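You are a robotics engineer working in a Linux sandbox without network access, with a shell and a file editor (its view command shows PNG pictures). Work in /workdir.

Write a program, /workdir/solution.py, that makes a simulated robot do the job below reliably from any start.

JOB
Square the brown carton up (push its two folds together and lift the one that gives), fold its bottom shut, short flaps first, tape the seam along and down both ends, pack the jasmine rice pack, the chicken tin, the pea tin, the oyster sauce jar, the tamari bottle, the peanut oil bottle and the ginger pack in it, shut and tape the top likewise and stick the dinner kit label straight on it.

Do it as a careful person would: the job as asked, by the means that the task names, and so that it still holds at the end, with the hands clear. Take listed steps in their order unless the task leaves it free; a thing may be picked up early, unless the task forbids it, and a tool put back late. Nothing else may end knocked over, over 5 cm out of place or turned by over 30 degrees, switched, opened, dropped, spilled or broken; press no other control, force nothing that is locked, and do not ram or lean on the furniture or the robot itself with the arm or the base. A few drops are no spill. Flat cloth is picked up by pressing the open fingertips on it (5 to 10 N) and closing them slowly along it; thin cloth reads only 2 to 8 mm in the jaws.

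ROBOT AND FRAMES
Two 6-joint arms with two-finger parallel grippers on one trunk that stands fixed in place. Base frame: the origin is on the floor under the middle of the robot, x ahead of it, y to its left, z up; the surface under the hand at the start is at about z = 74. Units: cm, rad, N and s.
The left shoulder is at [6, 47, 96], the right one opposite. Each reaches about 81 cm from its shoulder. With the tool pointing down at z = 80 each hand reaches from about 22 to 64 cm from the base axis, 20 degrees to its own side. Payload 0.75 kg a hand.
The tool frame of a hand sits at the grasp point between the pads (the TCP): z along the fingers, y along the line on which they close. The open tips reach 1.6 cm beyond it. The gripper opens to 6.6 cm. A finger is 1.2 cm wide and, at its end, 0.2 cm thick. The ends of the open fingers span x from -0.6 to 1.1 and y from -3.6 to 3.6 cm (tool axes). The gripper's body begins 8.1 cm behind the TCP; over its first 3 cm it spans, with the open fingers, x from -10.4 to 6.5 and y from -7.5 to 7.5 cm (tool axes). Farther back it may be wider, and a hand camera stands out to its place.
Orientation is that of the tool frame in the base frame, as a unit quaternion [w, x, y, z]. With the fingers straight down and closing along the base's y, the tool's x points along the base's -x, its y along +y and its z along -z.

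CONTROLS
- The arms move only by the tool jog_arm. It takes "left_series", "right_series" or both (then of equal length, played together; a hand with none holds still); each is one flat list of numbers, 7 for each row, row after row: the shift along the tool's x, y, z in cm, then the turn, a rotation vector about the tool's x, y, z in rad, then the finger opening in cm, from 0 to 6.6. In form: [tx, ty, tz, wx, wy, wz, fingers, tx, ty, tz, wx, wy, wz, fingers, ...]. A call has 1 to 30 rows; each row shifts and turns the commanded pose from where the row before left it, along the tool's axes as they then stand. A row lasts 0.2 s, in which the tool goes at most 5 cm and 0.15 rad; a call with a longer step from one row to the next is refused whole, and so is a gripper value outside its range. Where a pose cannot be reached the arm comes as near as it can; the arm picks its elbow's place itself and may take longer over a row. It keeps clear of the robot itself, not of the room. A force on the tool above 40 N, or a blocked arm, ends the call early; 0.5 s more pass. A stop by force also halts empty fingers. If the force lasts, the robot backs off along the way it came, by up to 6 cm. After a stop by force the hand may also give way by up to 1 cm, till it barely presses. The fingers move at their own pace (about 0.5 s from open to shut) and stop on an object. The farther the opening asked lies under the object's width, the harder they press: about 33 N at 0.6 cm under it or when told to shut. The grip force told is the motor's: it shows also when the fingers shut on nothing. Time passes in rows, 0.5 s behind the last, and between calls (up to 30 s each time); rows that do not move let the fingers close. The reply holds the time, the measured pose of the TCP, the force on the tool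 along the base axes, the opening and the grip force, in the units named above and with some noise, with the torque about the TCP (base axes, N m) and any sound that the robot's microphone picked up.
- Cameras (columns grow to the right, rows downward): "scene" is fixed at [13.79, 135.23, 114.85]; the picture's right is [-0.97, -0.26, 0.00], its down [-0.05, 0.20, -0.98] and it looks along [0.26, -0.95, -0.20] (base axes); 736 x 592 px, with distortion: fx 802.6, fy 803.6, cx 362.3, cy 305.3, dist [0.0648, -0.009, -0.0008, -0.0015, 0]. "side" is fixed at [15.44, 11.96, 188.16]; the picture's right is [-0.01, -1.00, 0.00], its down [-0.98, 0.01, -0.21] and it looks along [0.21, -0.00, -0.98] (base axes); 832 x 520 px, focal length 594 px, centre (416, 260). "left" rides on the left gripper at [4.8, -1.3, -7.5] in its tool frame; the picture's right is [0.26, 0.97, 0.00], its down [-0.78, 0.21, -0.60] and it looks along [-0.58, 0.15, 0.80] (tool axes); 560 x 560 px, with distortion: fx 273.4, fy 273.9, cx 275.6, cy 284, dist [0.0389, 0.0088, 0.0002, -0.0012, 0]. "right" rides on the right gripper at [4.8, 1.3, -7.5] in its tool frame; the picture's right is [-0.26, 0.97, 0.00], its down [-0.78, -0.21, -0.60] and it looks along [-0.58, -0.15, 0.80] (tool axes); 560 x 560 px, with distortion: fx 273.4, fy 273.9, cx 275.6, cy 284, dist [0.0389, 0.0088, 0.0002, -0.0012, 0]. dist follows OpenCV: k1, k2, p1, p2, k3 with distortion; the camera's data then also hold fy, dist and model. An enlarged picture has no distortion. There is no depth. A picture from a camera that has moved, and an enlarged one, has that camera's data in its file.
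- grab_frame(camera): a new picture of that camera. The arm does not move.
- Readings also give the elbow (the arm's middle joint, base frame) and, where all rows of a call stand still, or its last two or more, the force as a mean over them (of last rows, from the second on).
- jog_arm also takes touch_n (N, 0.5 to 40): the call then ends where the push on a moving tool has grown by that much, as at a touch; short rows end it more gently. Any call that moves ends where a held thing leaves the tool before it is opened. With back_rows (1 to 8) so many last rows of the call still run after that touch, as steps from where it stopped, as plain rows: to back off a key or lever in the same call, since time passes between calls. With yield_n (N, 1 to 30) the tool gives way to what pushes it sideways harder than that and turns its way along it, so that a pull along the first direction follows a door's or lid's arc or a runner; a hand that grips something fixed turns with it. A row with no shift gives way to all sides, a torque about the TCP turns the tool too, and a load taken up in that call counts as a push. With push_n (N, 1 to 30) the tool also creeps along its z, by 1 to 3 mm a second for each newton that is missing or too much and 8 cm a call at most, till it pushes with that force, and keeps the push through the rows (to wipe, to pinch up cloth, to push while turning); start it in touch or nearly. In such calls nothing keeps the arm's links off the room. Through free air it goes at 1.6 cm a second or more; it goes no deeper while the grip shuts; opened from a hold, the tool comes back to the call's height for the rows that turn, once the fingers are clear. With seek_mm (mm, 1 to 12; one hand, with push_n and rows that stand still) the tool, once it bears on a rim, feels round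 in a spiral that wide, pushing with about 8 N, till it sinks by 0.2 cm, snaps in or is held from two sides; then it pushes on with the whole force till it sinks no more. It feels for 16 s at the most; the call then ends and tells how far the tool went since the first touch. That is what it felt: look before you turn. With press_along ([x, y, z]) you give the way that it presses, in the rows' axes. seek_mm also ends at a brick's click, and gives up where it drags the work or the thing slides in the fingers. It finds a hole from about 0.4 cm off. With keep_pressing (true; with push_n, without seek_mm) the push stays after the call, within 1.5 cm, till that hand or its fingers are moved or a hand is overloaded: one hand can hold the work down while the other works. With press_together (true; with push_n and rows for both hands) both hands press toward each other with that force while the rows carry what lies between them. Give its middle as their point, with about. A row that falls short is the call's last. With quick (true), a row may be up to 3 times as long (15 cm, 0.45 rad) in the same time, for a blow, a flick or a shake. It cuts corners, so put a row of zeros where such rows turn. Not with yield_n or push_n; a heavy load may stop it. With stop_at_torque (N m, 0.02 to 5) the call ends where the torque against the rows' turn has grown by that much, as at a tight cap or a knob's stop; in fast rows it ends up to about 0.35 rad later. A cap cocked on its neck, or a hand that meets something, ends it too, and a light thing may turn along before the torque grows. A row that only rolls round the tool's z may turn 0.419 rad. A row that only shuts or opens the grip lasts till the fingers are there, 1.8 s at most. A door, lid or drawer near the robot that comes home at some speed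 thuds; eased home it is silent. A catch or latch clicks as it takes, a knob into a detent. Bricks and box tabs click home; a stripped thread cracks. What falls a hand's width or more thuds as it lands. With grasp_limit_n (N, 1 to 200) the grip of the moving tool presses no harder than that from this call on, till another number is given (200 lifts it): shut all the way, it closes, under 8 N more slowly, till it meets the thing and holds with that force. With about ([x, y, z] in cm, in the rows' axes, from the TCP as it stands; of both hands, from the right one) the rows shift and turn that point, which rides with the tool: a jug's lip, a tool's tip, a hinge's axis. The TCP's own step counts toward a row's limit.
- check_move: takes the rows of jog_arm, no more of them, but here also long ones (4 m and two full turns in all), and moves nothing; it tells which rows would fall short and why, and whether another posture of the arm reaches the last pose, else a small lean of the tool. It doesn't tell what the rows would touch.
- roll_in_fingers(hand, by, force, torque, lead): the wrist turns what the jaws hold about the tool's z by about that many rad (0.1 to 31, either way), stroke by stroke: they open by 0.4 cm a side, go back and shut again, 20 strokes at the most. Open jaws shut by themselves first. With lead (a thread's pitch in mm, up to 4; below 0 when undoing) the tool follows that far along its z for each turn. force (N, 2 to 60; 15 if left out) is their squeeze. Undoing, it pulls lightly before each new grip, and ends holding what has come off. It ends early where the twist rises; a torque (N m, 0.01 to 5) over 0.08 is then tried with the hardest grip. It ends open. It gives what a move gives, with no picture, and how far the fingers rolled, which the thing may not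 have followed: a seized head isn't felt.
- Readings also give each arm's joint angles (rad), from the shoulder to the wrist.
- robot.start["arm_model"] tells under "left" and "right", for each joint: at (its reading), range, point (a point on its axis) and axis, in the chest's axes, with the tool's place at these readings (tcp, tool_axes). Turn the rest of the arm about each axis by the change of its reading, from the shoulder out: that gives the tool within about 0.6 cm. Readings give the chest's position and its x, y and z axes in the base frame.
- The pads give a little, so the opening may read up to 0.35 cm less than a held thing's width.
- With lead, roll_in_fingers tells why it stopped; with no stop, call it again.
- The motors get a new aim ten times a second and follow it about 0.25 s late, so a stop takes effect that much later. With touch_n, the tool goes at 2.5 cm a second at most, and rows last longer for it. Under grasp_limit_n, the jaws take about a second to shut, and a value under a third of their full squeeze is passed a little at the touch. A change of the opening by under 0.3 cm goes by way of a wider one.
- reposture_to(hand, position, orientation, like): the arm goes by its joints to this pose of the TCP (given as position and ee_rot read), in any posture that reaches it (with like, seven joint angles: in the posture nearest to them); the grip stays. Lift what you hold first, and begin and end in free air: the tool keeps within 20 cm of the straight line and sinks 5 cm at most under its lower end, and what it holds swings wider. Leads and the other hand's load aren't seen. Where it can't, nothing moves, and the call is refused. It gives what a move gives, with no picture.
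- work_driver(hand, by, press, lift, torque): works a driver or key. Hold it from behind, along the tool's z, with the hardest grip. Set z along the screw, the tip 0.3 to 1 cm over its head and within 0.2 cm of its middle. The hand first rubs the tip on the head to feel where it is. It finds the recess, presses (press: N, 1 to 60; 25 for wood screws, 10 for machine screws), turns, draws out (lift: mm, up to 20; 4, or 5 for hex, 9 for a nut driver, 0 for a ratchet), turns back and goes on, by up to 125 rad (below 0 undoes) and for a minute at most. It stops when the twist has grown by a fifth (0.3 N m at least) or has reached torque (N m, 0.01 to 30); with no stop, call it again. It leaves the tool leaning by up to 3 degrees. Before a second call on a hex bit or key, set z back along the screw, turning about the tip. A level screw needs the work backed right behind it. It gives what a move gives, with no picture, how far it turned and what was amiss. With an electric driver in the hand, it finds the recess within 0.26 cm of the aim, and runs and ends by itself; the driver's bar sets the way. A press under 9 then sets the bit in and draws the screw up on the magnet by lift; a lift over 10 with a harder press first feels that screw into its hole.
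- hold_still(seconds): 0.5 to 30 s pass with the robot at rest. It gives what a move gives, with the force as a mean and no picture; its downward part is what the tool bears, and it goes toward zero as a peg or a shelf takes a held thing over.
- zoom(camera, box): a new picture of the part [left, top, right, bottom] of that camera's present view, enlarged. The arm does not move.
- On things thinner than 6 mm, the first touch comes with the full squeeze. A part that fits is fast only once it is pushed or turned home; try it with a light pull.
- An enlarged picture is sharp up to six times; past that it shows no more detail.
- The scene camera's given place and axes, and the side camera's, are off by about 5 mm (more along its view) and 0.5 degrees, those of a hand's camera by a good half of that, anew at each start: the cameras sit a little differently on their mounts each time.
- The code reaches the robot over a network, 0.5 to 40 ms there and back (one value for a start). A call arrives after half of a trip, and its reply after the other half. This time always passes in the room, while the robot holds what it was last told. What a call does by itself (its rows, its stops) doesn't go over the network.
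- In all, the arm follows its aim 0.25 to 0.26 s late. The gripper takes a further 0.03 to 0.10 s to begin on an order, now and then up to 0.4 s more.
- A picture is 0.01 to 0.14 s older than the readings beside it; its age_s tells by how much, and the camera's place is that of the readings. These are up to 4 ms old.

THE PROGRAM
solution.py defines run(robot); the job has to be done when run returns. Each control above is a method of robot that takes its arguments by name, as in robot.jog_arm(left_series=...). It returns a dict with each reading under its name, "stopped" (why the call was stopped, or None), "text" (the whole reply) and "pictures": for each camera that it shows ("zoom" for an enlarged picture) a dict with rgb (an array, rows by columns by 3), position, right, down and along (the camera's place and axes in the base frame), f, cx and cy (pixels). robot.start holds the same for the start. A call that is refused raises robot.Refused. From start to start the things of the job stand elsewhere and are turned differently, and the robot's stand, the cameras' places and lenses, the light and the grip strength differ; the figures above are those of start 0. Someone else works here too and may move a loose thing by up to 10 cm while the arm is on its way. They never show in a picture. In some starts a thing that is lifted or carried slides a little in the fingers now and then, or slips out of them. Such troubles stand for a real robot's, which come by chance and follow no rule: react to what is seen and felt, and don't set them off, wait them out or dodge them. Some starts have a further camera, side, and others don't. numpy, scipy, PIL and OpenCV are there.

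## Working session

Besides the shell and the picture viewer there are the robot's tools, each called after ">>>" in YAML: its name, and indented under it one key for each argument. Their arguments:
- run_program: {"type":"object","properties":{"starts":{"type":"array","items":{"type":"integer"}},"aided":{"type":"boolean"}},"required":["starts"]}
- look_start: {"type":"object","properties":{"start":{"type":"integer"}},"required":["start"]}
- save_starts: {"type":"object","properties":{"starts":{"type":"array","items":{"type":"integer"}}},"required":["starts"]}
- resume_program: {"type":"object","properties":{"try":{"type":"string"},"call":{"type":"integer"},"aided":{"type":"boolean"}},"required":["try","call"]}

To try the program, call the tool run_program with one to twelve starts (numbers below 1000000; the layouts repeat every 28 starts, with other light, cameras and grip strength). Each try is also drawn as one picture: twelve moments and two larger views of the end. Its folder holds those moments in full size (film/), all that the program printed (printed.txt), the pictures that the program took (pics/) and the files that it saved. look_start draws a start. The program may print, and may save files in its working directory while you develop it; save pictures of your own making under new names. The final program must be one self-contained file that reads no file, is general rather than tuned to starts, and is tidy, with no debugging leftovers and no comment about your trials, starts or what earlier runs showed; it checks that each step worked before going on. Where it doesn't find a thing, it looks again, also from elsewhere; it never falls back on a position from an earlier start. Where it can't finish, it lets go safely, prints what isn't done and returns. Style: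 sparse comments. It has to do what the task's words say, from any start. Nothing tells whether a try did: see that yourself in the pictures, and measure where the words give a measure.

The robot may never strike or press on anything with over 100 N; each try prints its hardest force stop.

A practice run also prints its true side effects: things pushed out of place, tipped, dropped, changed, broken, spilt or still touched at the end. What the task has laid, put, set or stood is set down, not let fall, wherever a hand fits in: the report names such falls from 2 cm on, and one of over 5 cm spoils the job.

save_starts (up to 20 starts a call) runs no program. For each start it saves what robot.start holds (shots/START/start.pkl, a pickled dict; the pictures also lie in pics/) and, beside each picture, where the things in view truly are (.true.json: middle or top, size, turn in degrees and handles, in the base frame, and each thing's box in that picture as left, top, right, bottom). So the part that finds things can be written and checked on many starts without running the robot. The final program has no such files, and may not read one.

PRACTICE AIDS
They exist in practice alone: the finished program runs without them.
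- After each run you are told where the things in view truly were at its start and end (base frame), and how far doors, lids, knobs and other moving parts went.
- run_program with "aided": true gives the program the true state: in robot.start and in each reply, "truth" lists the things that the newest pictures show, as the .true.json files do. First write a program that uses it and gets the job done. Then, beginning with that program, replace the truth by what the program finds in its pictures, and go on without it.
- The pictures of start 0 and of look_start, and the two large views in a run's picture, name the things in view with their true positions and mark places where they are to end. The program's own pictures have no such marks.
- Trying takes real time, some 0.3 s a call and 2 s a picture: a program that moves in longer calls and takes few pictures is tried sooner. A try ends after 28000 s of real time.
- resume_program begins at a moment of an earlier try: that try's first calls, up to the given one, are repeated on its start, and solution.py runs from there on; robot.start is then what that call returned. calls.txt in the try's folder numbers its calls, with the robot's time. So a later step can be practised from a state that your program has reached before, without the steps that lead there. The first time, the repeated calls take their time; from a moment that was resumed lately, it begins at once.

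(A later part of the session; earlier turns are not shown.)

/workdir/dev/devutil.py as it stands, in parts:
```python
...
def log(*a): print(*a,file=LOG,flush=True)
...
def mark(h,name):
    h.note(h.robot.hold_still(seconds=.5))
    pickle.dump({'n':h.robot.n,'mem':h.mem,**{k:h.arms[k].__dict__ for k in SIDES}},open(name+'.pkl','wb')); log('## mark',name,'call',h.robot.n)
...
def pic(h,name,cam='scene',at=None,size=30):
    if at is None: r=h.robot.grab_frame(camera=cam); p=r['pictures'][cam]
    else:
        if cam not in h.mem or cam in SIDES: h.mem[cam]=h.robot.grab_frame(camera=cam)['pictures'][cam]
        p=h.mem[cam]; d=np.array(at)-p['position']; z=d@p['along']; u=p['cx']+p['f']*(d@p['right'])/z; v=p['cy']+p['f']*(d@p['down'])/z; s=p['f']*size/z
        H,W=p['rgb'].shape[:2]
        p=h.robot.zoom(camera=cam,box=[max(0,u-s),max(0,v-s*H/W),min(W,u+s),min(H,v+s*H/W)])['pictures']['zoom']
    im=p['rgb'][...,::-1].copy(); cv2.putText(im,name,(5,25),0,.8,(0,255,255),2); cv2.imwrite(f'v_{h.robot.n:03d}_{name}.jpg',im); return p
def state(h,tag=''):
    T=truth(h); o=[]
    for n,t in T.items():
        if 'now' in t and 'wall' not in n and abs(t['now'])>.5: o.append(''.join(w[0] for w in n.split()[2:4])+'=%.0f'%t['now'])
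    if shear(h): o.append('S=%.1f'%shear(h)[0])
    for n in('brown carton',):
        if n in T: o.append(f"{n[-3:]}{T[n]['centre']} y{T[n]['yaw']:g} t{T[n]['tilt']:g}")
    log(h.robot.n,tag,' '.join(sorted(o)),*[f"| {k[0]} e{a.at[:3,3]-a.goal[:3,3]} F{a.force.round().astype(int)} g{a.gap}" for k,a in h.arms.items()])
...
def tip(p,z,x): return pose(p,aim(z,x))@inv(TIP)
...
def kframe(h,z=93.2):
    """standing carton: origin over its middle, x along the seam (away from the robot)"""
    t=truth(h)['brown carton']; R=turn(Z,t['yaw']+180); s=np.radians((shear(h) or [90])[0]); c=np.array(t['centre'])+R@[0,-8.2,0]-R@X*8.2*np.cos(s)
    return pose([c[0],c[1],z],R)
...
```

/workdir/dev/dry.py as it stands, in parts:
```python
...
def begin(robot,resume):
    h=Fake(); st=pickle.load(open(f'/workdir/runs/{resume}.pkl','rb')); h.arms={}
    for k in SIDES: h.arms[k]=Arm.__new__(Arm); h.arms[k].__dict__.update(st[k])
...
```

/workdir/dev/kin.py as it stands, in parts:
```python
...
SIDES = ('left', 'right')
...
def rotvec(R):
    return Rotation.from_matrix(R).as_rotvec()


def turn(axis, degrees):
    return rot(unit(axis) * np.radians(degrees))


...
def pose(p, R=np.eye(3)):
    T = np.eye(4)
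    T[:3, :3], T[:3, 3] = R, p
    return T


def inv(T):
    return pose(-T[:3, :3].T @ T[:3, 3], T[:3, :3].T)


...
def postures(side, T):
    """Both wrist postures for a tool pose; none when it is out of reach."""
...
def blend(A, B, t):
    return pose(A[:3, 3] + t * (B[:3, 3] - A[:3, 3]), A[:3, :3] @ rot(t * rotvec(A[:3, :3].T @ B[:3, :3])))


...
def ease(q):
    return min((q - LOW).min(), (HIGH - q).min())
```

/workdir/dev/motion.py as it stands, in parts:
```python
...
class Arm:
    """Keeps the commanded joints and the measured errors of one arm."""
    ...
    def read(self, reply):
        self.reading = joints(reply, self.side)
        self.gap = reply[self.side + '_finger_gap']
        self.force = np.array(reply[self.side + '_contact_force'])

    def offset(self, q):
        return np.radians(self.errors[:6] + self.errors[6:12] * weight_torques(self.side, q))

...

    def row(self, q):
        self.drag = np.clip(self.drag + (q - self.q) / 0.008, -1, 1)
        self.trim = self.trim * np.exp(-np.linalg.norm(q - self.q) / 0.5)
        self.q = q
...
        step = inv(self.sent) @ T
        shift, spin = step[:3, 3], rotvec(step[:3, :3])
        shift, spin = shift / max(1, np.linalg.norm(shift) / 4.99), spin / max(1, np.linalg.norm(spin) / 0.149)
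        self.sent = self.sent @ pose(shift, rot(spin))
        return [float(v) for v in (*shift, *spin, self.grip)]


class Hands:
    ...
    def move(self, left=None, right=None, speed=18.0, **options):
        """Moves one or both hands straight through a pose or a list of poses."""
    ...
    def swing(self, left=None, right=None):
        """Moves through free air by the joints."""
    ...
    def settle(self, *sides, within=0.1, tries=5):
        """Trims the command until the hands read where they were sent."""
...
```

View /workdir/v/a.jpg

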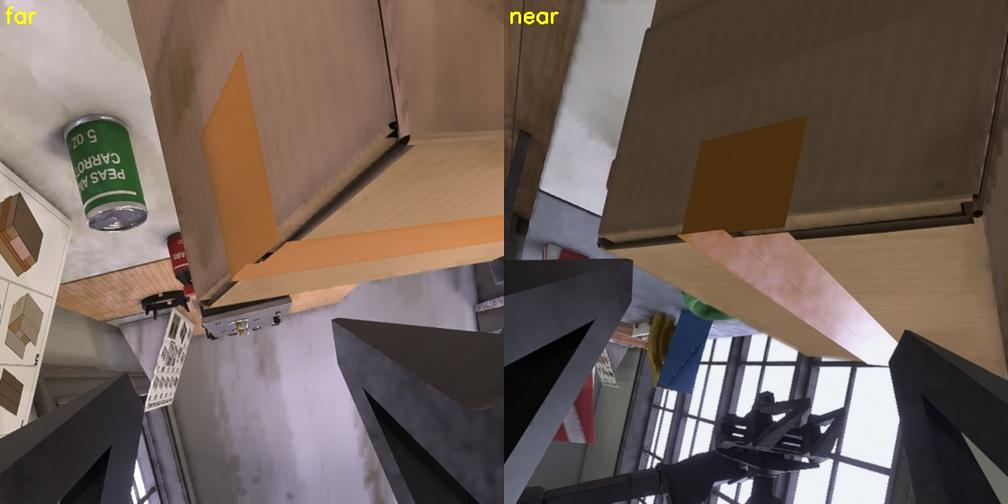

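```bash
cd /workdir
python3 - <<'E'
s=open('dev/motion.py').read()
s=s.replace('''    def row(self, q):''','''    def trace(self, way, q):
        """The joint track along a list of poses; None where it jumps or leaves the reach."""
        track = [q]
        for A, B in zip(way, way[1:]):
            D = inv(A) @ B
            count = int(max(np.linalg.norm(D[:3, 3]) / 4, np.linalg.norm(rotvec(D[:3, :3])) / 0.2)) + 1
            for t in np.arange(1, count + 1) / count:
                options = postures(self.side, blend(A, B, t))
                q = min(options, key=lambda p: np.abs(p - q).sum(), default=None)
                if q is None or np.abs(q - track[-1]).max() > 0.8:
                    return None
                track.append(q)
        return track

    def entry(self, way):
        """The posture from which a list of poses can be followed, with its room to the joints' ends."""
        tracks = [self.trace(way, q) for q in postures(self.side, way[0])]
        rated = [(min(ease(q - self.offset(q)) for q in track), track[0]) for track in tracks if track]
        return max(rated, key=lambda r: r[0], default=(-1, None))

    def row(self, q):''')
open('dev/motion.py','w').write(s)
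E
cat > solution.py <<'E'
import sys; sys.path.insert(0,'/workdir/dev')
from devutil import *
def run(robot):
    h=begin(robot,'044_start26/taped'); B=kframe(h,87.6)
    M=pose([40,-2,97],turn(Z,-5)); E=pose([41,8,79.8],turn(Z,-28))
    def hold(s,cam,t,d): return tip([0,s*(8.35+d+.55*abs(np.sin(np.radians(t)))),-3],[0,-s*np.cos(np.radians(t)),-np.sin(np.radians(t))],cam*Z)
    def way(s,cam,r):
        F=pose([0,0,0],turn(Y,180)); q=-1.2
        return [pose([0,0,6])@B@hold(s,cam,42,4),B@hold(s,cam,42,2),B@hold(s,cam,42,q),pose([0,0,9])@B@hold(s,cam,35,q)]+[M@pose([0,0,0],turn(Y,r*a))@hold(s,cam,0,q) for a in range(0,181,20)]+[pose([0,0,11])@E@F@hold(s,cam,-35,q),E@F@hold(s,cam,-42,q),E@F@hold(s,cam,-42,2.5),pose([0,0,10])@E@F@hold(s,cam,-42,5)]
    best=[]
    for r in(1,-1):
        o=[max([(*h.arms[k].entry(way(s,c,r)),c) for c in(1,-1)],key=lambda e:e[0]) for k,s in zip(SIDES,(1,-1))]; log(r,o); best.append((min(o[0][0],o[1][0]),r,o))
    _,r,o=max(best,key=lambda e:e[0]); W=[way(s,e[2],r) for s,e in zip((1,-1),o)]
    h.left.grip=h.right.grip=6.6; h.move(right=pose([0,0,10])@h.right.goal); h.swing(o[0][1],o[1][1])
    def go(a,b,**k): h.move(W[0][a:b],W[1][a:b],**k); state(h,a)
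    go(1,2); h.settle(*SIDES,within=.2); go(2,3,speed=4); go(3,4,speed=8); go(4,5); go(5,9); pic(h,'a','scene',[40,0,95],25); go(9,14); go(14,15); pic(h,'b','scene',[40,0,90],25); go(15,16,speed=6); go(16,17,speed=5); go(17,18); pic(h,'c','side',[40,5,85],30); mark(h,'flipped')
E
python3 dev/dry.py 2>&1 | tail -5
```

```text
-1 [(np.float64(0.32002169299856176), array([-0.5,  0.8,  1.1, -0.9,  1.3, -1.5]), 1), (-1, None, 1)]
jump right 3.11 [ 0.5  0.3  2.3 -1.4 -0.5 -2.3]
jump right 0.8 [ 1.   0.3  1.8 -2.  -0.1  1.9]
jump right 0.8 [ 0.9  0.2  2.  -2.5 -0.2  2.4]
dry ok
```

```bash
cd /workdir/dev; cat > p1.py <<'E'
from devutil import *
A={}
for k in SIDES: a=Arm.__new__(Arm); a.side=k; a.errors=np.zeros(18); A[k]=a
def hold(s,cam,t,d): return tip([0,s*(8.35+d+.55*abs(np.sin(np.radians(t)))),-3],[0,-s*np.cos(np.radians(t)),-np.sin(np.radians(t))],cam*Z)
def way(s,cam,r,B,M,E):
    F=pose([0,0,0],turn(Y,180)); q=-1.2
    return [pose([0,0,6])@B@hold(s,cam,42,4),B@hold(s,cam,42,2),B@hold(s,cam,42,q),pose([0,0,9])@B@hold(s,cam,35,q)]+[M@pose([0,0,0],turn(Y,r*a))@hold(s,cam,0,q) for a in range(0,181,20)]+[pose([0,0,11])@E@F@hold(s,cam,-35,q),E@F@hold(s,cam,-42,q),E@F@hold(s,cam,-42,2.5),pose([0,0,10])@E@F@hold(s,cam,-42,5)]
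if __name__=='__main__':
  for y0 in(-20,-30,-36):
    for y1 in(10,0,-15,-30):
      B=pose([42,-9,87.6],turn(Z,y0)); M=pose([41,-1,97]); E=pose([41,10,79.8],turn(Z,y1))
      print(y0,y1,[(r,[[round(float(A[k].entry(way(s,c,r,B,M,E))[0]),2) for c in(1,-1)] for k,s in zip(SIDES,(1,-1))]) for r in(1,-1)])
E
python3 p1.py; rm -f log.txt
```

```text
-20 10 [(1, [[0.3, 0.3], [0.41, 0.41]]), (-1, [[0.3, 0.3], [0.41, 0.41]])]
-20 0 [(1, [[0.3, 0.3], [0.49, 0.5]]), (-1, [[0.3, 0.3], [0.51, 0.51]])]
-20 -15 [(1, [[0.3, 0.3], [0.49, 0.5]]), (-1, [[0.3, 0.3], [0.6, 0.53]])]
-20 -30 [(1, [[0.26, 0.3], [-1.0, -1.0]]), (-1, [[0.3, 0.26], [-1.0, -1.0]])]
-30 10 [(1, [[0.07, 0.07], [0.41, 0.41]]), (-1, [[0.07, 0.07], [0.41, 0.41]])]
-30 0 [(1, [[0.07, 0.07], [0.49, 0.5]]), (-1, [[0.07, 0.07], [0.51, 0.51]])]
-30 -15 [(1, [[0.07, 0.07], [0.49, 0.5]]), (-1, [[0.07, 0.07], [0.6, 0.53]])]
-30 -30 [(1, [[0.07, 0.07], [-1.0, -1.0]]), (-1, [[0.07, 0.07], [-1.0, -1.0]])]
-36 10 [(1, [[-1.0, -1.0], [0.31, 0.34]]), (-1, [[-1.0, -1.0], [0.41, 0.41]])]
-36 0 [(1, [[-1.0, -1.0], [0.31, 0.34]]), (-1, [[-1.0, -1.0], [0.51, 0.51]])]
-36 -15 [(1, [[-1.0, -1.0], [0.31, 0.34]]), (-1, [[-1.0, -1.0], [0.52, 0.53]])]
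-36 -30 [(1, [[-1.0, -1.0], [-1.0, -1.0]]), (-1, [[-1.0, -1.0], [-1.0, -1.0]])]
```

```bash
cd /workdir; ls; ls dev; cat solution.py
```

```text
dev
mont.py
pics
runs
shots
show.sh
solution.py
start0
summ.py
v
__pycache__
a1.py
a2.py
a3.py
a4.py
a5.py
a6.py
bot0.py
cal.pkl
calib.pkl
calposes.py
camera.py
devutil.py
dry.py
g1.py
kin.py
layouts.py
motion.py
p1.py
room.py
truecam.py
import sys; sys.path.insert(0,'/workdir/dev')
from devutil import *
def run(robot):
    h=begin(robot,'044_start26/taped'); B=kframe(h,87.6)
    M=pose([40,-2,97],turn(Z,-5)); E=pose([41,8,79.8],turn(Z,-28))
    def hold(s,cam,t,d): return tip([0,s*(8.35+d+.55*abs(np.sin(np.radians(t)))),-3],[0,-s*np.cos(np.radians(t)),-np.sin(np.radians(t))],cam*Z)
    def way(s,cam,r):
        F=pose([0,0,0],turn(Y,180)); q=-1.2
        return [pose([0,0,6])@B@hold(s,cam,42,4),B@hold(s,cam,42,2),B@hold(s,cam,42,q),pose([0,0,9])@B@hold(s,cam,35,q)]+[M@pose([0,0,0],turn(Y,r*a))@hold(s,cam,0,q) for a in range(0,181,20)]+[pose([0,0,11])@E@F@hold(s,cam,-35,q),E@F@hold(s,cam,-42,q),E@F@hold(s,cam,-42,2.5),pose([0,0,10])@E@F@hold(s,cam,-42,5)]
    best=[]
    for r in(1,-1):
        o=[max([(*h.arms[k].entry(way(s,c,r)),c) for c in(1,-1)],key=lambda e:e[0]) for k,s in zip(SIDES,(1,-1))]; log(r,o); best.append((min(o[0][0],o[1][0]),r,o))
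    _,r,o=max(best,key=lambda e:e[0]); W=[way(s,e[2],r) for s,e in zip((1,-1),o)]
    h.left.grip=h.right.grip=6.6; h.move(right=pose([0,0,10])@h.right.goal); h.swing(o[0][1],o[1][1])
    def go(a,b,**k): h.move(W[0][a:b],W[1][a:b],**k); state(h,a)
    go(1,2); h.settle(*SIDES,within=.2); go(2,3,speed=4); go(3,4,speed=8); go(4,5); go(5,9); pic(h,'a','scene',[40,0,95],25); go(9,14); go(14,15); pic(h,'b','scene',[40,0,90],25); go(15,16,speed=6); go(16,17,speed=5); go(17,18); pic(h,'c','side',[40,5,85],30); mark(h,'flipped')
```

```bash
cd /workdir; cat dev/kin.py dev/motion.py
```

```text
import numpy as np
from scipy.spatial.transform import Rotation

TABLE = 74.0
SIDES = ('left', 'right')
SHOULDER = {'left': np.array([6.0, 47.0, 96.0]), 'right': np.array([6.0, -47.0, 96.0])}
UPPER, KINK, FORE, HAND = 30.58, 0.196, 30.0, 19.98
LOW = np.array([-3.05, -1.81, 0.25, -3.05, -1.83, -3.05])
HIGH = np.array([3.05, 1.22, 3.10, 3.05, 2.19, 3.05])
X, Y, Z = np.eye(3)


def vec(*a):
    return np.array(a, float)


def unit(v):
    v = np.asarray(v, float)
    return v / np.linalg.norm(v)


def rot(v):
    return Rotation.from_rotvec(v).as_matrix()


def rotvec(R):
    return Rotation.from_matrix(R).as_rotvec()


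def turn(axis, degrees):
    return rot(unit(axis) * np.radians(degrees))


def rot_y(a):
    c, s = np.cos(a), np.sin(a)
    return np.array([[c, 0, s], [0, 1, 0], [-s, 0, c]])


def rot_z(a):
    c, s = np.cos(a), np.sin(a)
    return np.array([[c, -s, 0], [s, c, 0], [0, 0, 1]])


def wrap(a):
    return (a + np.pi) % (2 * np.pi) - np.pi


def pose(p, R=np.eye(3)):
    T = np.eye(4)
    T[:3, :3], T[:3, 3] = R, p
    return T


def inv(T):
    return pose(-T[:3, :3].T @ T[:3, 3], T[:3, :3].T)


def apply(T, points):
    return np.asarray(points, float) @ T[:3, :3].T + T[:3, 3]


def aim(z, x):
    """Tool axes with the fingers along z and the camera toward x."""
    z = unit(z)
    x = unit(np.asarray(x, float) - z * np.dot(x, z))
    return np.column_stack([x, np.cross(z, x), z])


def chain(side, q):
    """Tool pose, and a point on each joint's axis with its direction."""
    R0 = rot_z(q[0])
    elbow = SHOULDER[side] + R0 @ rot_y(q[1] + KINK) @ Z * UPPER
    R2 = R0 @ rot_y(q[1] + q[2])
    wrist = elbow + R2[:, 2] * FORE
    R3 = R2 @ rot_z(q[3])
    R = R3 @ rot_y(q[4]) @ rot_z(q[5])
    points = np.array([SHOULDER[side], SHOULDER[side], elbow, wrist, wrist, wrist])
    axes = np.array([Z, R0[:, 1], R0[:, 1], R2[:, 2], R3[:, 1], R[:, 2]])
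    return pose(wrist + R[:, 2] * HAND, R), points, axes


def jacobian(side, q):
    T, points, axes = chain(side, q)
    return np.vstack([np.cross(axes, T[:3, 3] - points).T, axes.T])


def postures(side, T):
    """Both wrist postures for a tool pose; none when it is out of reach."""
    R = T[:3, :3]
    w = T[:3, 3] - R[:, 2] * HAND - SHOULDER[side]
    d = np.linalg.norm(w)
    if not 12 < d < UPPER + FORE - 0.05:
        return []
    bend = np.arccos((d * d - UPPER ** 2 - FORE ** 2) / (2 * UPPER * FORE))
    q0 = np.arctan2(w[1], w[0])
    q1 = np.arccos(w[2] / d) - np.arctan2(FORE * np.sin(bend), UPPER + FORE * np.cos(bend)) - KINK
    q2 = bend + KINK
    W = (rot_z(q0) @ rot_y(q1 + q2)).T @ R
    q3, q4, q5 = np.arctan2(W[1, 2], W[0, 2]), np.arccos(np.clip(W[2, 2], -1, 1)), np.arctan2(W[2, 1], -W[2, 0])
    return [vec(q0, q1, q2, q3, q4, q5), vec(q0, q1, q2, wrap(q3 + np.pi), -q4, wrap(q5 + np.pi))]


def joints(reply, side):
    s = -1 if side == 'left' else 1
    return np.delete(reply[side + '_joint angles'], 2) * vec(s, 1, 1, s, 1, s)


def tool_pose(reply, side):
    return pose(reply[side + '_position'], Rotation.from_quat(np.roll(reply[side + '_ee_rot'], -1)).as_matrix())


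def blend(A, B, t):
    return pose(A[:3, 3] + t * (B[:3, 3] - A[:3, 3]), A[:3, :3] @ rot(t * rotvec(A[:3, :3].T @ B[:3, :3])))


def weight_torques(side, q):
    T, points, axes = chain(side, q)
    masses = ((0.8, 0.35 * points[1] + 0.65 * points[2], 2), (0.75, 0.4 * points[2] + 0.6 * points[3], 3),
              (1.0, points[3] + 9 * T[:3, 2], 6))
    torque = np.zeros(6)
    for mass, centre, n in masses:
        arm = centre - points[:n]
        torque[:n] += 0.0981 * mass * (arm[:, 0] * axes[:n, 1] - arm[:, 1] * axes[:n, 0])
    return torque


def ease(q):
    return min((q - LOW).min(), (HIGH - q).min())
from kin import *

DROOP = vec(0, 2.7, 2.0, 5.0, 4.0, 0) / 1000
DRAG = vec(4, 16, 10, 5, 6, 5) / 1000
GIVE = vec(5, 8, 6, 40, 40, 55) / 1000
OPEN = 6.6


class Trouble(Exception):
    pass


class Arm:
    """Keeps the commanded joints and the measured errors of one arm."""

    weight, weight_at = 0.0, np.zeros(3)

    def __init__(self, side, reply):
        self.side = side
        self.sign = 1 if side == 'left' else -1
        self.errors = np.zeros(18)
        self.grip = OPEN
        self.read(reply)
        self.resync()

    def read(self, reply):
        self.reading = joints(reply, self.side)
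        self.gap = reply[self.side + '_finger_gap']
        self.force = np.array(reply[self.side + '_contact_force'])

    def offset(self, q):
        return np.radians(self.errors[:6] + self.errors[6:12] * weight_torques(self.side, q))

    def support(self, q):
        """What the command needs on top of a posture to bear the arm and its load."""
        up = Z * self.weight / 100
        load = jacobian(self.side, q).T @ np.r_[up, np.cross(chain(self.side, q)[0][:3, :3] @ self.weight_at, up)]
        return GIVE * load - DROOP * weight_torques(self.side, q)

    def resync(self):
        self.sent = chain(self.side, self.reading + self.support(self.reading))[0]
        self.q = self.reading + self.offset(self.reading)
        self.drag = np.zeros(6)
        self.trim = np.zeros(6)

    @property
    def goal(self):
        return chain(self.side, self.q)[0]

    @property
    def at(self):
        return chain(self.side, self.reading + self.offset(self.reading))[0]

    @property
    def lag(self):
        return self.at[:3, 3] - self.goal[:3, 3]

    def solve(self, T, like=None):
        like = self.q if like is None else like
        options = [q for q in postures(self.side, T) if ease(q - self.offset(q)) > 0]
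        if not options:
            raise Trouble(f'the {self.side} hand cannot reach {T[:3, 3].round()}')
        return min(options, key=lambda q: np.abs(q - like).sum())

    def relaxed(self, T):
        """The posture for a pose that leaves the wrist the most room to turn."""
        return self.solve(T, np.zeros(6))

    def trace(self, way, q):
        """The joint track along a list of poses; None where it jumps or leaves the reach."""
        track = [q]
        for A, B in zip(way, way[1:]):
            D = inv(A) @ B
            count = int(max(np.linalg.norm(D[:3, 3]) / 4, np.linalg.norm(rotvec(D[:3, :3])) / 0.2)) + 1
            for t in np.arange(1, count + 1) / count:
                options = postures(self.side, blend(A, B, t))
                q = min(options, key=lambda p: np.abs(p - q).sum(), default=None)
                if q is None or np.abs(q - track[-1]).max() > 0.8:
                    return None
                track.append(q)
        return track

    def entry(self, way):
        """The posture from which a list of poses can be followed, with its room to the joints' ends."""
        tracks = [self.trace(way, q) for q in postures(self.side, way[0])]
        rated = [(min(ease(q - self.offset(q)) for q in track), track[0]) for track in tracks if track]
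        return max(rated, key=lambda r: r[0], default=(-1, None))

    def row(self, q):
        self.drag = np.clip(self.drag + (q - self.q) / 0.008, -1, 1)
        self.trim = self.trim * np.exp(-np.linalg.norm(q - self.q) / 0.5)
        self.q = q
        T = chain(self.side, q - self.offset(q) + self.support(q) + DRAG * self.drag + self.trim)[0]
        step = inv(self.sent) @ T
        shift, spin = step[:3, 3], rotvec(step[:3, :3])
        shift, spin = shift / max(1, np.linalg.norm(shift) / 4.99), spin / max(1, np.linalg.norm(spin) / 0.149)
        self.sent = self.sent @ pose(shift, rot(spin))
        return [float(v) for v in (*shift, *spin, self.grip)]


class Hands:
    def __init__(self, robot):
        self.robot = robot
        self.arms = {side: Arm(side, robot.start) for side in SIDES}
        self.left, self.right = self.arms['left'], self.arms['right']
        self.reply = robot.start

    def note(self, reply):
        self.reply = reply
        for arm in self.arms.values():
            arm.read(reply)

    def play(self, tracks, **options):
        """Sends joint tracks of equal length; returns why it stopped early, or None."""
        count = len(next(iter(tracks.values())))
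        for first in range(0, count, 30):
            series = {side + '_series': [v for q in track[first:first + 30] for v in self.arms[side].row(q)]
                      for side, track in tracks.items()}
            self.note(self.robot.jog_arm(**series, **options))
            why = self.reply['stopped'] or next((key for key in self.reply if 'out of reach' in key), None)
            if why:
                for side in tracks:
                    self.arms[side].resync()
                return why
        return None

    def move(self, left=None, right=None, speed=18.0, **options):
        """Moves one or both hands straight through a pose or a list of poses."""
        ways = {side: [self.arms[side].goal] + (way if isinstance(way, list) else [way])
                for side, way in (('left', left), ('right', right)) if way is not None}
        legs = max(len(way) for way in ways.values()) - 1
        ways = {side: way + way[-1:] * (legs + 1 - len(way)) for side, way in ways.items()}
        steps = [[inv(way[k]) @ way[k + 1] for way in ways.values()] for k in range(legs)]
        spin = min(0.12, 0.02 * speed)
        clock = np.cumsum([0] + [max(max(np.linalg.norm(D[:3, 3]) / (0.2 * speed),
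                                         np.linalg.norm(rotvec(D[:3, :3])) / spin, 1e-3) for D in step) for step in steps])
        rows = int(np.ceil(clock[-1]))
        tracks = {}
        for side, way in ways.items():
            q, tracks[side] = self.arms[side].q, []
            for s in np.interp(np.arange(1, rows + 1) * clock[-1] / rows, clock, np.arange(legs + 1)):
                k = min(int(s), legs - 1)
                q = self.arms[side].solve(blend(way[k], way[k + 1], s - k), q)
                tracks[side].append(q)
        return self.play(tracks, **options)

    def swing(self, left=None, right=None):
        """Moves through free air by the joints."""
        ends = {side: q if q.ndim == 1 else self.arms[side].relaxed(q)
                for side, q in (('left', left), ('right', right)) if q is not None}
        rows = 1
        for side, q in ends.items():
            way = [chain(side, p)[0] for p in np.linspace(self.arms[side].q, q, 21)]
            for A, B in zip(way, way[1:]):
                D = inv(A) @ B
                rows = max(rows, 20 * np.linalg.norm(D[:3, 3]) / 4.2, 20 * np.linalg.norm(rotvec(D[:3, :3])) / 0.13)
            rows = max(rows, np.abs(q - self.arms[side].q).max() / 0.2)
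        return self.play({side: np.linspace(self.arms[side].q, q, int(rows) + 2)[1:] for side, q in ends.items()})

    def settle(self, *sides, within=0.1, tries=5):
        """Trims the command until the hands read where they were sent."""
        for _ in range(tries):
            arms = [self.arms[side] for side in sides]
            arms = [arm for arm in arms if np.linalg.norm(arm.lag) > within]
            if not arms:
                return
            for arm in arms:
                arm.trim = np.clip(arm.trim + 0.8 * (arm.q - arm.reading - arm.offset(arm.reading)), -0.04, 0.04)
            self.play({arm.side: [arm.q] for arm in arms})

    def grip(self, left=None, right=None, **options):
        tracks = {}
        for side, gap in (('left', left), ('right', right)):
            if gap is not None:
                self.arms[side].grip = gap
                tracks[side] = [self.arms[side].q]
        return self.play(tracks, **options)
```

```bash
cd /workdir; cat dev/room.py dev/camera.py dev/devutil.py dev/dry.py show.sh
```

```text
from kin import *


def block(T, low, high):
    """A box given by two corners in the frame T: three rows of axes, its middle and its half sizes."""
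    low, high = np.asarray(low, float), np.asarray(high, float)
    return np.vstack([T[:3, :3].T, apply(T, (low + high) / 2), np.abs(high - low) / 2])


def gaps(A, B):
    """How far each box of A is at least from each box of B."""
    A, B = np.asarray(A)[:, None], np.asarray(B)[None]
    a, b = np.broadcast_arrays(A[..., :3, :], B[..., :3, :])
    mixed = np.cross(a[:, :, :, None], b[:, :, None]).reshape(*a.shape[:2], 9, 3)
    between = A[..., 3:4, :] - B[..., 3:4, :]
    axes = np.concatenate([a, b, mixed, between], 2) + 1e-6
    axes /= np.linalg.norm(axes, axis=-1, keepdims=True)
    spread = sum((np.abs(axes @ own.swapaxes(-1, -2)) * boxes[..., 4:, :]).sum(-1) for own, boxes in ((a, A), (b, B)))
    return (np.abs((axes * between).sum(-1)) - spread).max(-1)


def finger_blocks(T, gap):
    return [block(T, (back, s * gap / 2, top), (front, s * (gap / 2 + thick), bottom)) for s in (-1, 1)
            for back, front, thick, top, bottom in ((-.6, 1, .6, 1.6, 0), (-1.2, 1.5, 1.4, 0, -2), (-2, 2.1, 2.2, -2, -4),
                                                    (-2.8, 2.8, 2.5, -4, -7.7))]


def body_blocks(T):
    return [block(T, (-3.6, -7.5, -7.7), (3, 7.5, -10.6)), block(T, (3, -3.5, -7.6), (7.5, 3.5, -12)),
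            block(T, (-10.9, -2.5, -10.6), (3.5, 2.5, -14.6)), block(T, (-4, -4, -10.6), (4, 4, -23))]


def link_blocks(side, q):
    _, points, axes = chain(side, q)
    return [block(pose(a, aim(b - a, axes[1])), (-4, -4, -4), (4, 4, 33)) for a, b in (points[1:3], points[2:4])]


def arm_blocks(side, q, gap):
    T = chain(side, q)[0]
    return finger_blocks(T, gap) + body_blocks(T) + link_blocks(side, q)


FIXED = [block(np.eye(4), (-30, -70, 0), (18.7, 70, 84)), block(np.eye(4), (20, -90, 0), (120, 90, TABLE))]
from motion import *
import cv2


def camera_pose(data):
    U, _, V = np.linalg.svd(np.column_stack([data['right'], data['down'], data['along']]))
    return pose(data['position'], U @ V)


def nudge(six):
    return pose(six[:3], rot(np.radians(six[3:6])))


class Picture:
    def __init__(self, data, place=None):
        self.rgb = np.ascontiguousarray(data['rgb'])
        self.place = camera_pose(data) if place is None else place
        self.focal = vec(data['f'], data.get('fy') or data['f'])
        self.centre = vec(data['cx'], data['cy'])
        self.dist = np.array(data['dist'] if data.get('dist') is not None else np.zeros(5), float)
        self.size = vec(*self.rgb.shape[1::-1])

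    def project(self, points, place=None):
        c = apply(inv(self.place if place is None else place), points)
        depth = np.maximum(c[..., 2], 1e-3)
        x, y = np.clip(c[..., 0] / depth, -9, 9), np.clip(c[..., 1] / depth, -9, 9)
        k1, k2, p1, p2, _ = self.dist
        r = np.minimum(x * x + y * y, 2.5)
        gain = 1 + k1 * r + k2 * r * r
        bent = [x * gain + 2 * p1 * x * y + p2 * (r + 2 * x * x), y * gain + p1 * (r + 2 * y * y) + 2 * p2 * x * y]
        return np.stack(bent, -1) * self.focal + self.centre

    def rays(self, pixels):
        K = np.array([[self.focal[0], 0, self.centre[0]], [0, self.focal[1], self.centre[1]], [0, 0, 1]])
        flat = cv2.undistortPoints(np.array(pixels, float).reshape(-1, 1, 2), K, self.dist)[:, 0]
        return np.column_stack([flat, np.ones(len(flat))]) @ self.place[:3, :3].T

    def on_level(self, pixels, z):
        rays, eye = self.rays(pixels), self.place[:3, 3]
        return eye + rays * ((z - eye[2]) / rays[:, 2:])

    def sample(self, points, image=None):
        """Colours at a grid of points in space."""
        uv = self.project(points).astype(np.float32)
        return cv2.remap(self.rgb if image is None else image, uv, None, cv2.INTER_LINEAR)
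import pickle, os, time, cv2, traceback
from motion import *
np.set_printoptions(precision=1,suppress=True,linewidth=200)
LOG=open('log.txt','w')
def log(*a): print(*a,file=LOG,flush=True)
class Counting:
    def __init__(s,robot): s.r=robot; s.start=robot.start; s.Refused=robot.Refused; s.n=0; s.lastany=robot.start
    def __getattr__(s,name):
        def call(**k):
            s.n+=1; r=getattr(s.r,name)(**k); s.lastany=r
            if name=='jog_arm' and hasattr(s,'h'):
                s.rec.append({k:(s.h.arms[k].sent.copy(),joints(r,k),r[k+'_contact_force'],r[k+'_wrist_torque'],s.h.arms[k].drag.copy()) for k in SIDES}); pickle.dump(s.rec,open('rec.pk','wb'))
            if r['stopped']: log('   !! call',s.n,'stopped:',r['stopped'])
            extra={a:b for a,b in r.items() if a not in KNOWN and 'joints allow' not in a and 'stopped' not in a and not a.startswith(('left_','right_'))}
            if extra and name!='zoom': log('   -- call',s.n,extra)
            if name=='jog_arm' and any('out of reach' in a for a in r): raise SystemExit
            return r
        return call
KNOWN={'stopped','text','time','chest position','chest axes','pictures','truth','taken','stops so far'}
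def begin(robot,resume=None):
    robot=Counting(robot); h=Hands(robot); robot.h=h; robot.rec=[]
    if resume:
        st=pickle.load(open(f'/workdir/runs/{resume}.pkl','rb')); robot.n=st['n']
        for k in SIDES: h.arms[k].__dict__.update(st[k])
        h.mem=st['mem']
    else:
        c=pickle.load(open('/workdir/dev/calib.pkl','rb'))[tuple(robot.start['pictures']['scene']['position'])]
        for k in SIDES: h.arms[k].errors=c[k]; h.arms[k].resync()
        h.mem={}
    return h
def mark(h,name):
    h.note(h.robot.hold_still(seconds=.5))
    pickle.dump({'n':h.robot.n,'mem':h.mem,**{k:h.arms[k].__dict__ for k in SIDES}},open(name+'.pkl','wb')); log('## mark',name,'call',h.robot.n)
def truth(h): return {t['name']:t for t in h.robot.lastany['truth']}
def pic(h,name,cam='scene',at=None,size=30):
    if at is None: r=h.robot.grab_frame(camera=cam); p=r['pictures'][cam]
    else:
        if cam not in h.mem or cam in SIDES: h.mem[cam]=h.robot.grab_frame(camera=cam)['pictures'][cam]
        p=h.mem[cam]; d=np.array(at)-p['position']; z=d@p['along']; u=p['cx']+p['f']*(d@p['right'])/z; v=p['cy']+p['f']*(d@p['down'])/z; s=p['f']*size/z
        H,W=p['rgb'].shape[:2]
        p=h.robot.zoom(camera=cam,box=[max(0,u-s),max(0,v-s*H/W),min(W,u+s),min(H,v+s*H/W)])['pictures']['zoom']
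    im=p['rgb'][...,::-1].copy(); cv2.putText(im,name,(5,25),0,.8,(0,255,255),2); cv2.imwrite(f'v_{h.robot.n:03d}_{name}.jpg',im); return p
def state(h,tag=''):
    T=truth(h); o=[]
    for n,t in T.items():
        if 'now' in t and 'wall' not in n and abs(t['now'])>.5: o.append(''.join(w[0] for w in n.split()[2:4])+'=%.0f'%t['now'])
    if shear(h): o.append('S=%.1f'%shear(h)[0])
    for n in('brown carton',):
        if n in T: o.append(f"{n[-3:]}{T[n]['centre']} y{T[n]['yaw']:g} t{T[n]['tilt']:g}")
    log(h.robot.n,tag,' '.join(sorted(o)),*[f"| {k[0]} e{a.at[:3,3]-a.goal[:3,3]} F{a.force.round().astype(int)} g{a.gap}" for k,a in h.arms.items()])
TIP=pose([0.25,0,1.6])
def tip(p,z,x): return pose(p,aim(z,x))@inv(TIP)
def lean(deg,toward): return -Z*np.cos(np.radians(deg))+unit(toward)*np.sin(np.radians(deg))
CAM={'left':pose([4.8,-1.3,-7.5],aim([-.577,.153,.802],[.257,.966,0])),'right':pose([4.8,1.3,-7.5],aim([-.577,-.153,.802],[-.257,.966,0]))}
def campose(side,pos,look,right): return pose(pos,aim(np.array(look)-pos,right))@inv(CAM[side])

START=int(os.getcwd().split('start')[-1]) if 'start' in os.getcwd() else -1
def cframe(h):
    t=truth(h)['brown carton']; return pose([*t['centre'][:2],74],turn(Z,t['yaw']+90))
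def shear(h):
    return [180-t['now'] if 'back' in n else t['now'] for n,t in truth(h).items() if 'now' in t and 'wall' in n]
def view(side,target,dist,z,x):
    """tool pose with the target in the clear upper half of the hand camera"""
    R=aim(z,x); return pose(np.array(target)-R@(CAM[side][:3,3]+dist*unit([-.12,0,1])),R)
def gunstate(h,GT):
    """where the gun's centre and handle point are in the frame where the hand thinks the gun is"""
    t=truth(h).get('red tape gun')
    if t: G=inv(h.right.at@inv(GT)); c=apply(G,t['centre']); k=apply(G,t['handles'][0]); d=c-k
    if t: log('     gun c',c,'yaw %.0f pitch %.0f'%(np.degrees(np.arctan2(d[1],d[0]))-10.3,np.degrees(np.arcsin(d[2]/9.5))),'tq',h.reply['right_wrist_torque'],'roterr',np.degrees(rotvec((inv(h.right.goal)@h.right.at)[:3,:3])))
def kframe(h,z=93.2):
    """standing carton: origin over its middle, x along the seam (away from the robot)"""
    t=truth(h)['brown carton']; R=turn(Z,t['yaw']+180); s=np.radians((shear(h) or [90])[0]); c=np.array(t['centre'])+R@[0,-8.2,0]-R@X*8.2*np.cos(s)
    return pose([c[0],c[1],z],R)
def gunfit(h,GT):
    t=truth(h).get('red tape gun')
    if not t: log('no gun seen'); return GT
    A=inv(h.right.at); c=apply(A,t['centre']); d=unit(c-apply(A,t['handles'][0])); y0=inv(GT)[:3,1]
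    z=unit(np.cross(d,y0)); x=turn(z,-10.3)@d; G=pose(c,aim(z,x)); log('   gun in hand',c,'pitch %.0f yaw %.0f'%(np.degrees(np.arctan2(x[2],abs(x[0]))),np.degrees(np.arcsin(x[1]))),'roller',apply(G,[14.1,-5,0])); return inv(G)
"""dry run of solution.py: perfect arms, truth frozen -> finds reach errors before a sim run"""
import sys,os,pickle,runpy; sys.path.insert(0,'/workdir/dev'); os.makedirs('/tmp/dry',exist_ok=True); os.chdir('/tmp/dry')
from room import *
import devutil; from devutil import *
class Fake(Hands):
    def __init__(s): pass
    def play(s,tracks,**o):
        n=len(next(iter(tracks.values()))); g=min(gaps(*[arm_blocks(k,tracks[k][i] if k in tracks else s.arms[k].q,s.arms[k].grip) for k in SIDES]).min() for i in range(n))
        if g<2: print('hands near',round(g,1),'line',[f.lineno for f in traceback.extract_stack() if 'solution' in f.filename])
        for k,t in tracks.items():
            a=s.arms[k]; j=np.abs(np.diff([a.q,*t],axis=0)).max()
            if j>.5: print('jump',k,round(j,2),t[-1])
            a.q=t[-1]; a.reading=a.q-a.offset(a.q)
    def note(s,r): pass
class R:
    n=0
    def __getattr__(s,n): return lambda **k:{}
def begin(robot,resume):
    h=Fake(); st=pickle.load(open(f'/workdir/runs/{resume}.pkl','rb')); h.arms={}
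    for k in SIDES: h.arms[k]=Arm.__new__(Arm); h.arms[k].__dict__.update(st[k])
    h.left,h.right=h.arms.values(); h.mem=st['mem']; h.robot=R(); h.reply={'right_wrist_torque':np.zeros(3)}; return h
devutil.begin=begin
for n in('state','pic','mark','gunstate'): setattr(devutil,n,lambda *a,**k:None)
devutil.gunfit=lambda h,G:G; devutil.log=print; devutil.kframe=lambda h,z=93.2:pose([42.5,-6.9,z],turn(Z,-21))
runpy.run_path('/workdir/solution.py')['run'](None); print('dry ok')
#!/bin/bash
# show.sh [cols] [scale] [dir]
d=${3:-$(ls -d /workdir/runs/* | tail -1)}; echo $d; cat $d/log.txt | cut -c1-260; rm -f /workdir/v/a.jpg; ls $d/v_*.jpg >/dev/null 2>&1 && python3 /workdir/mont.py /workdir/v/a.jpg ${1:-3} ${2:-0.7} $d/v_*.jpg
```

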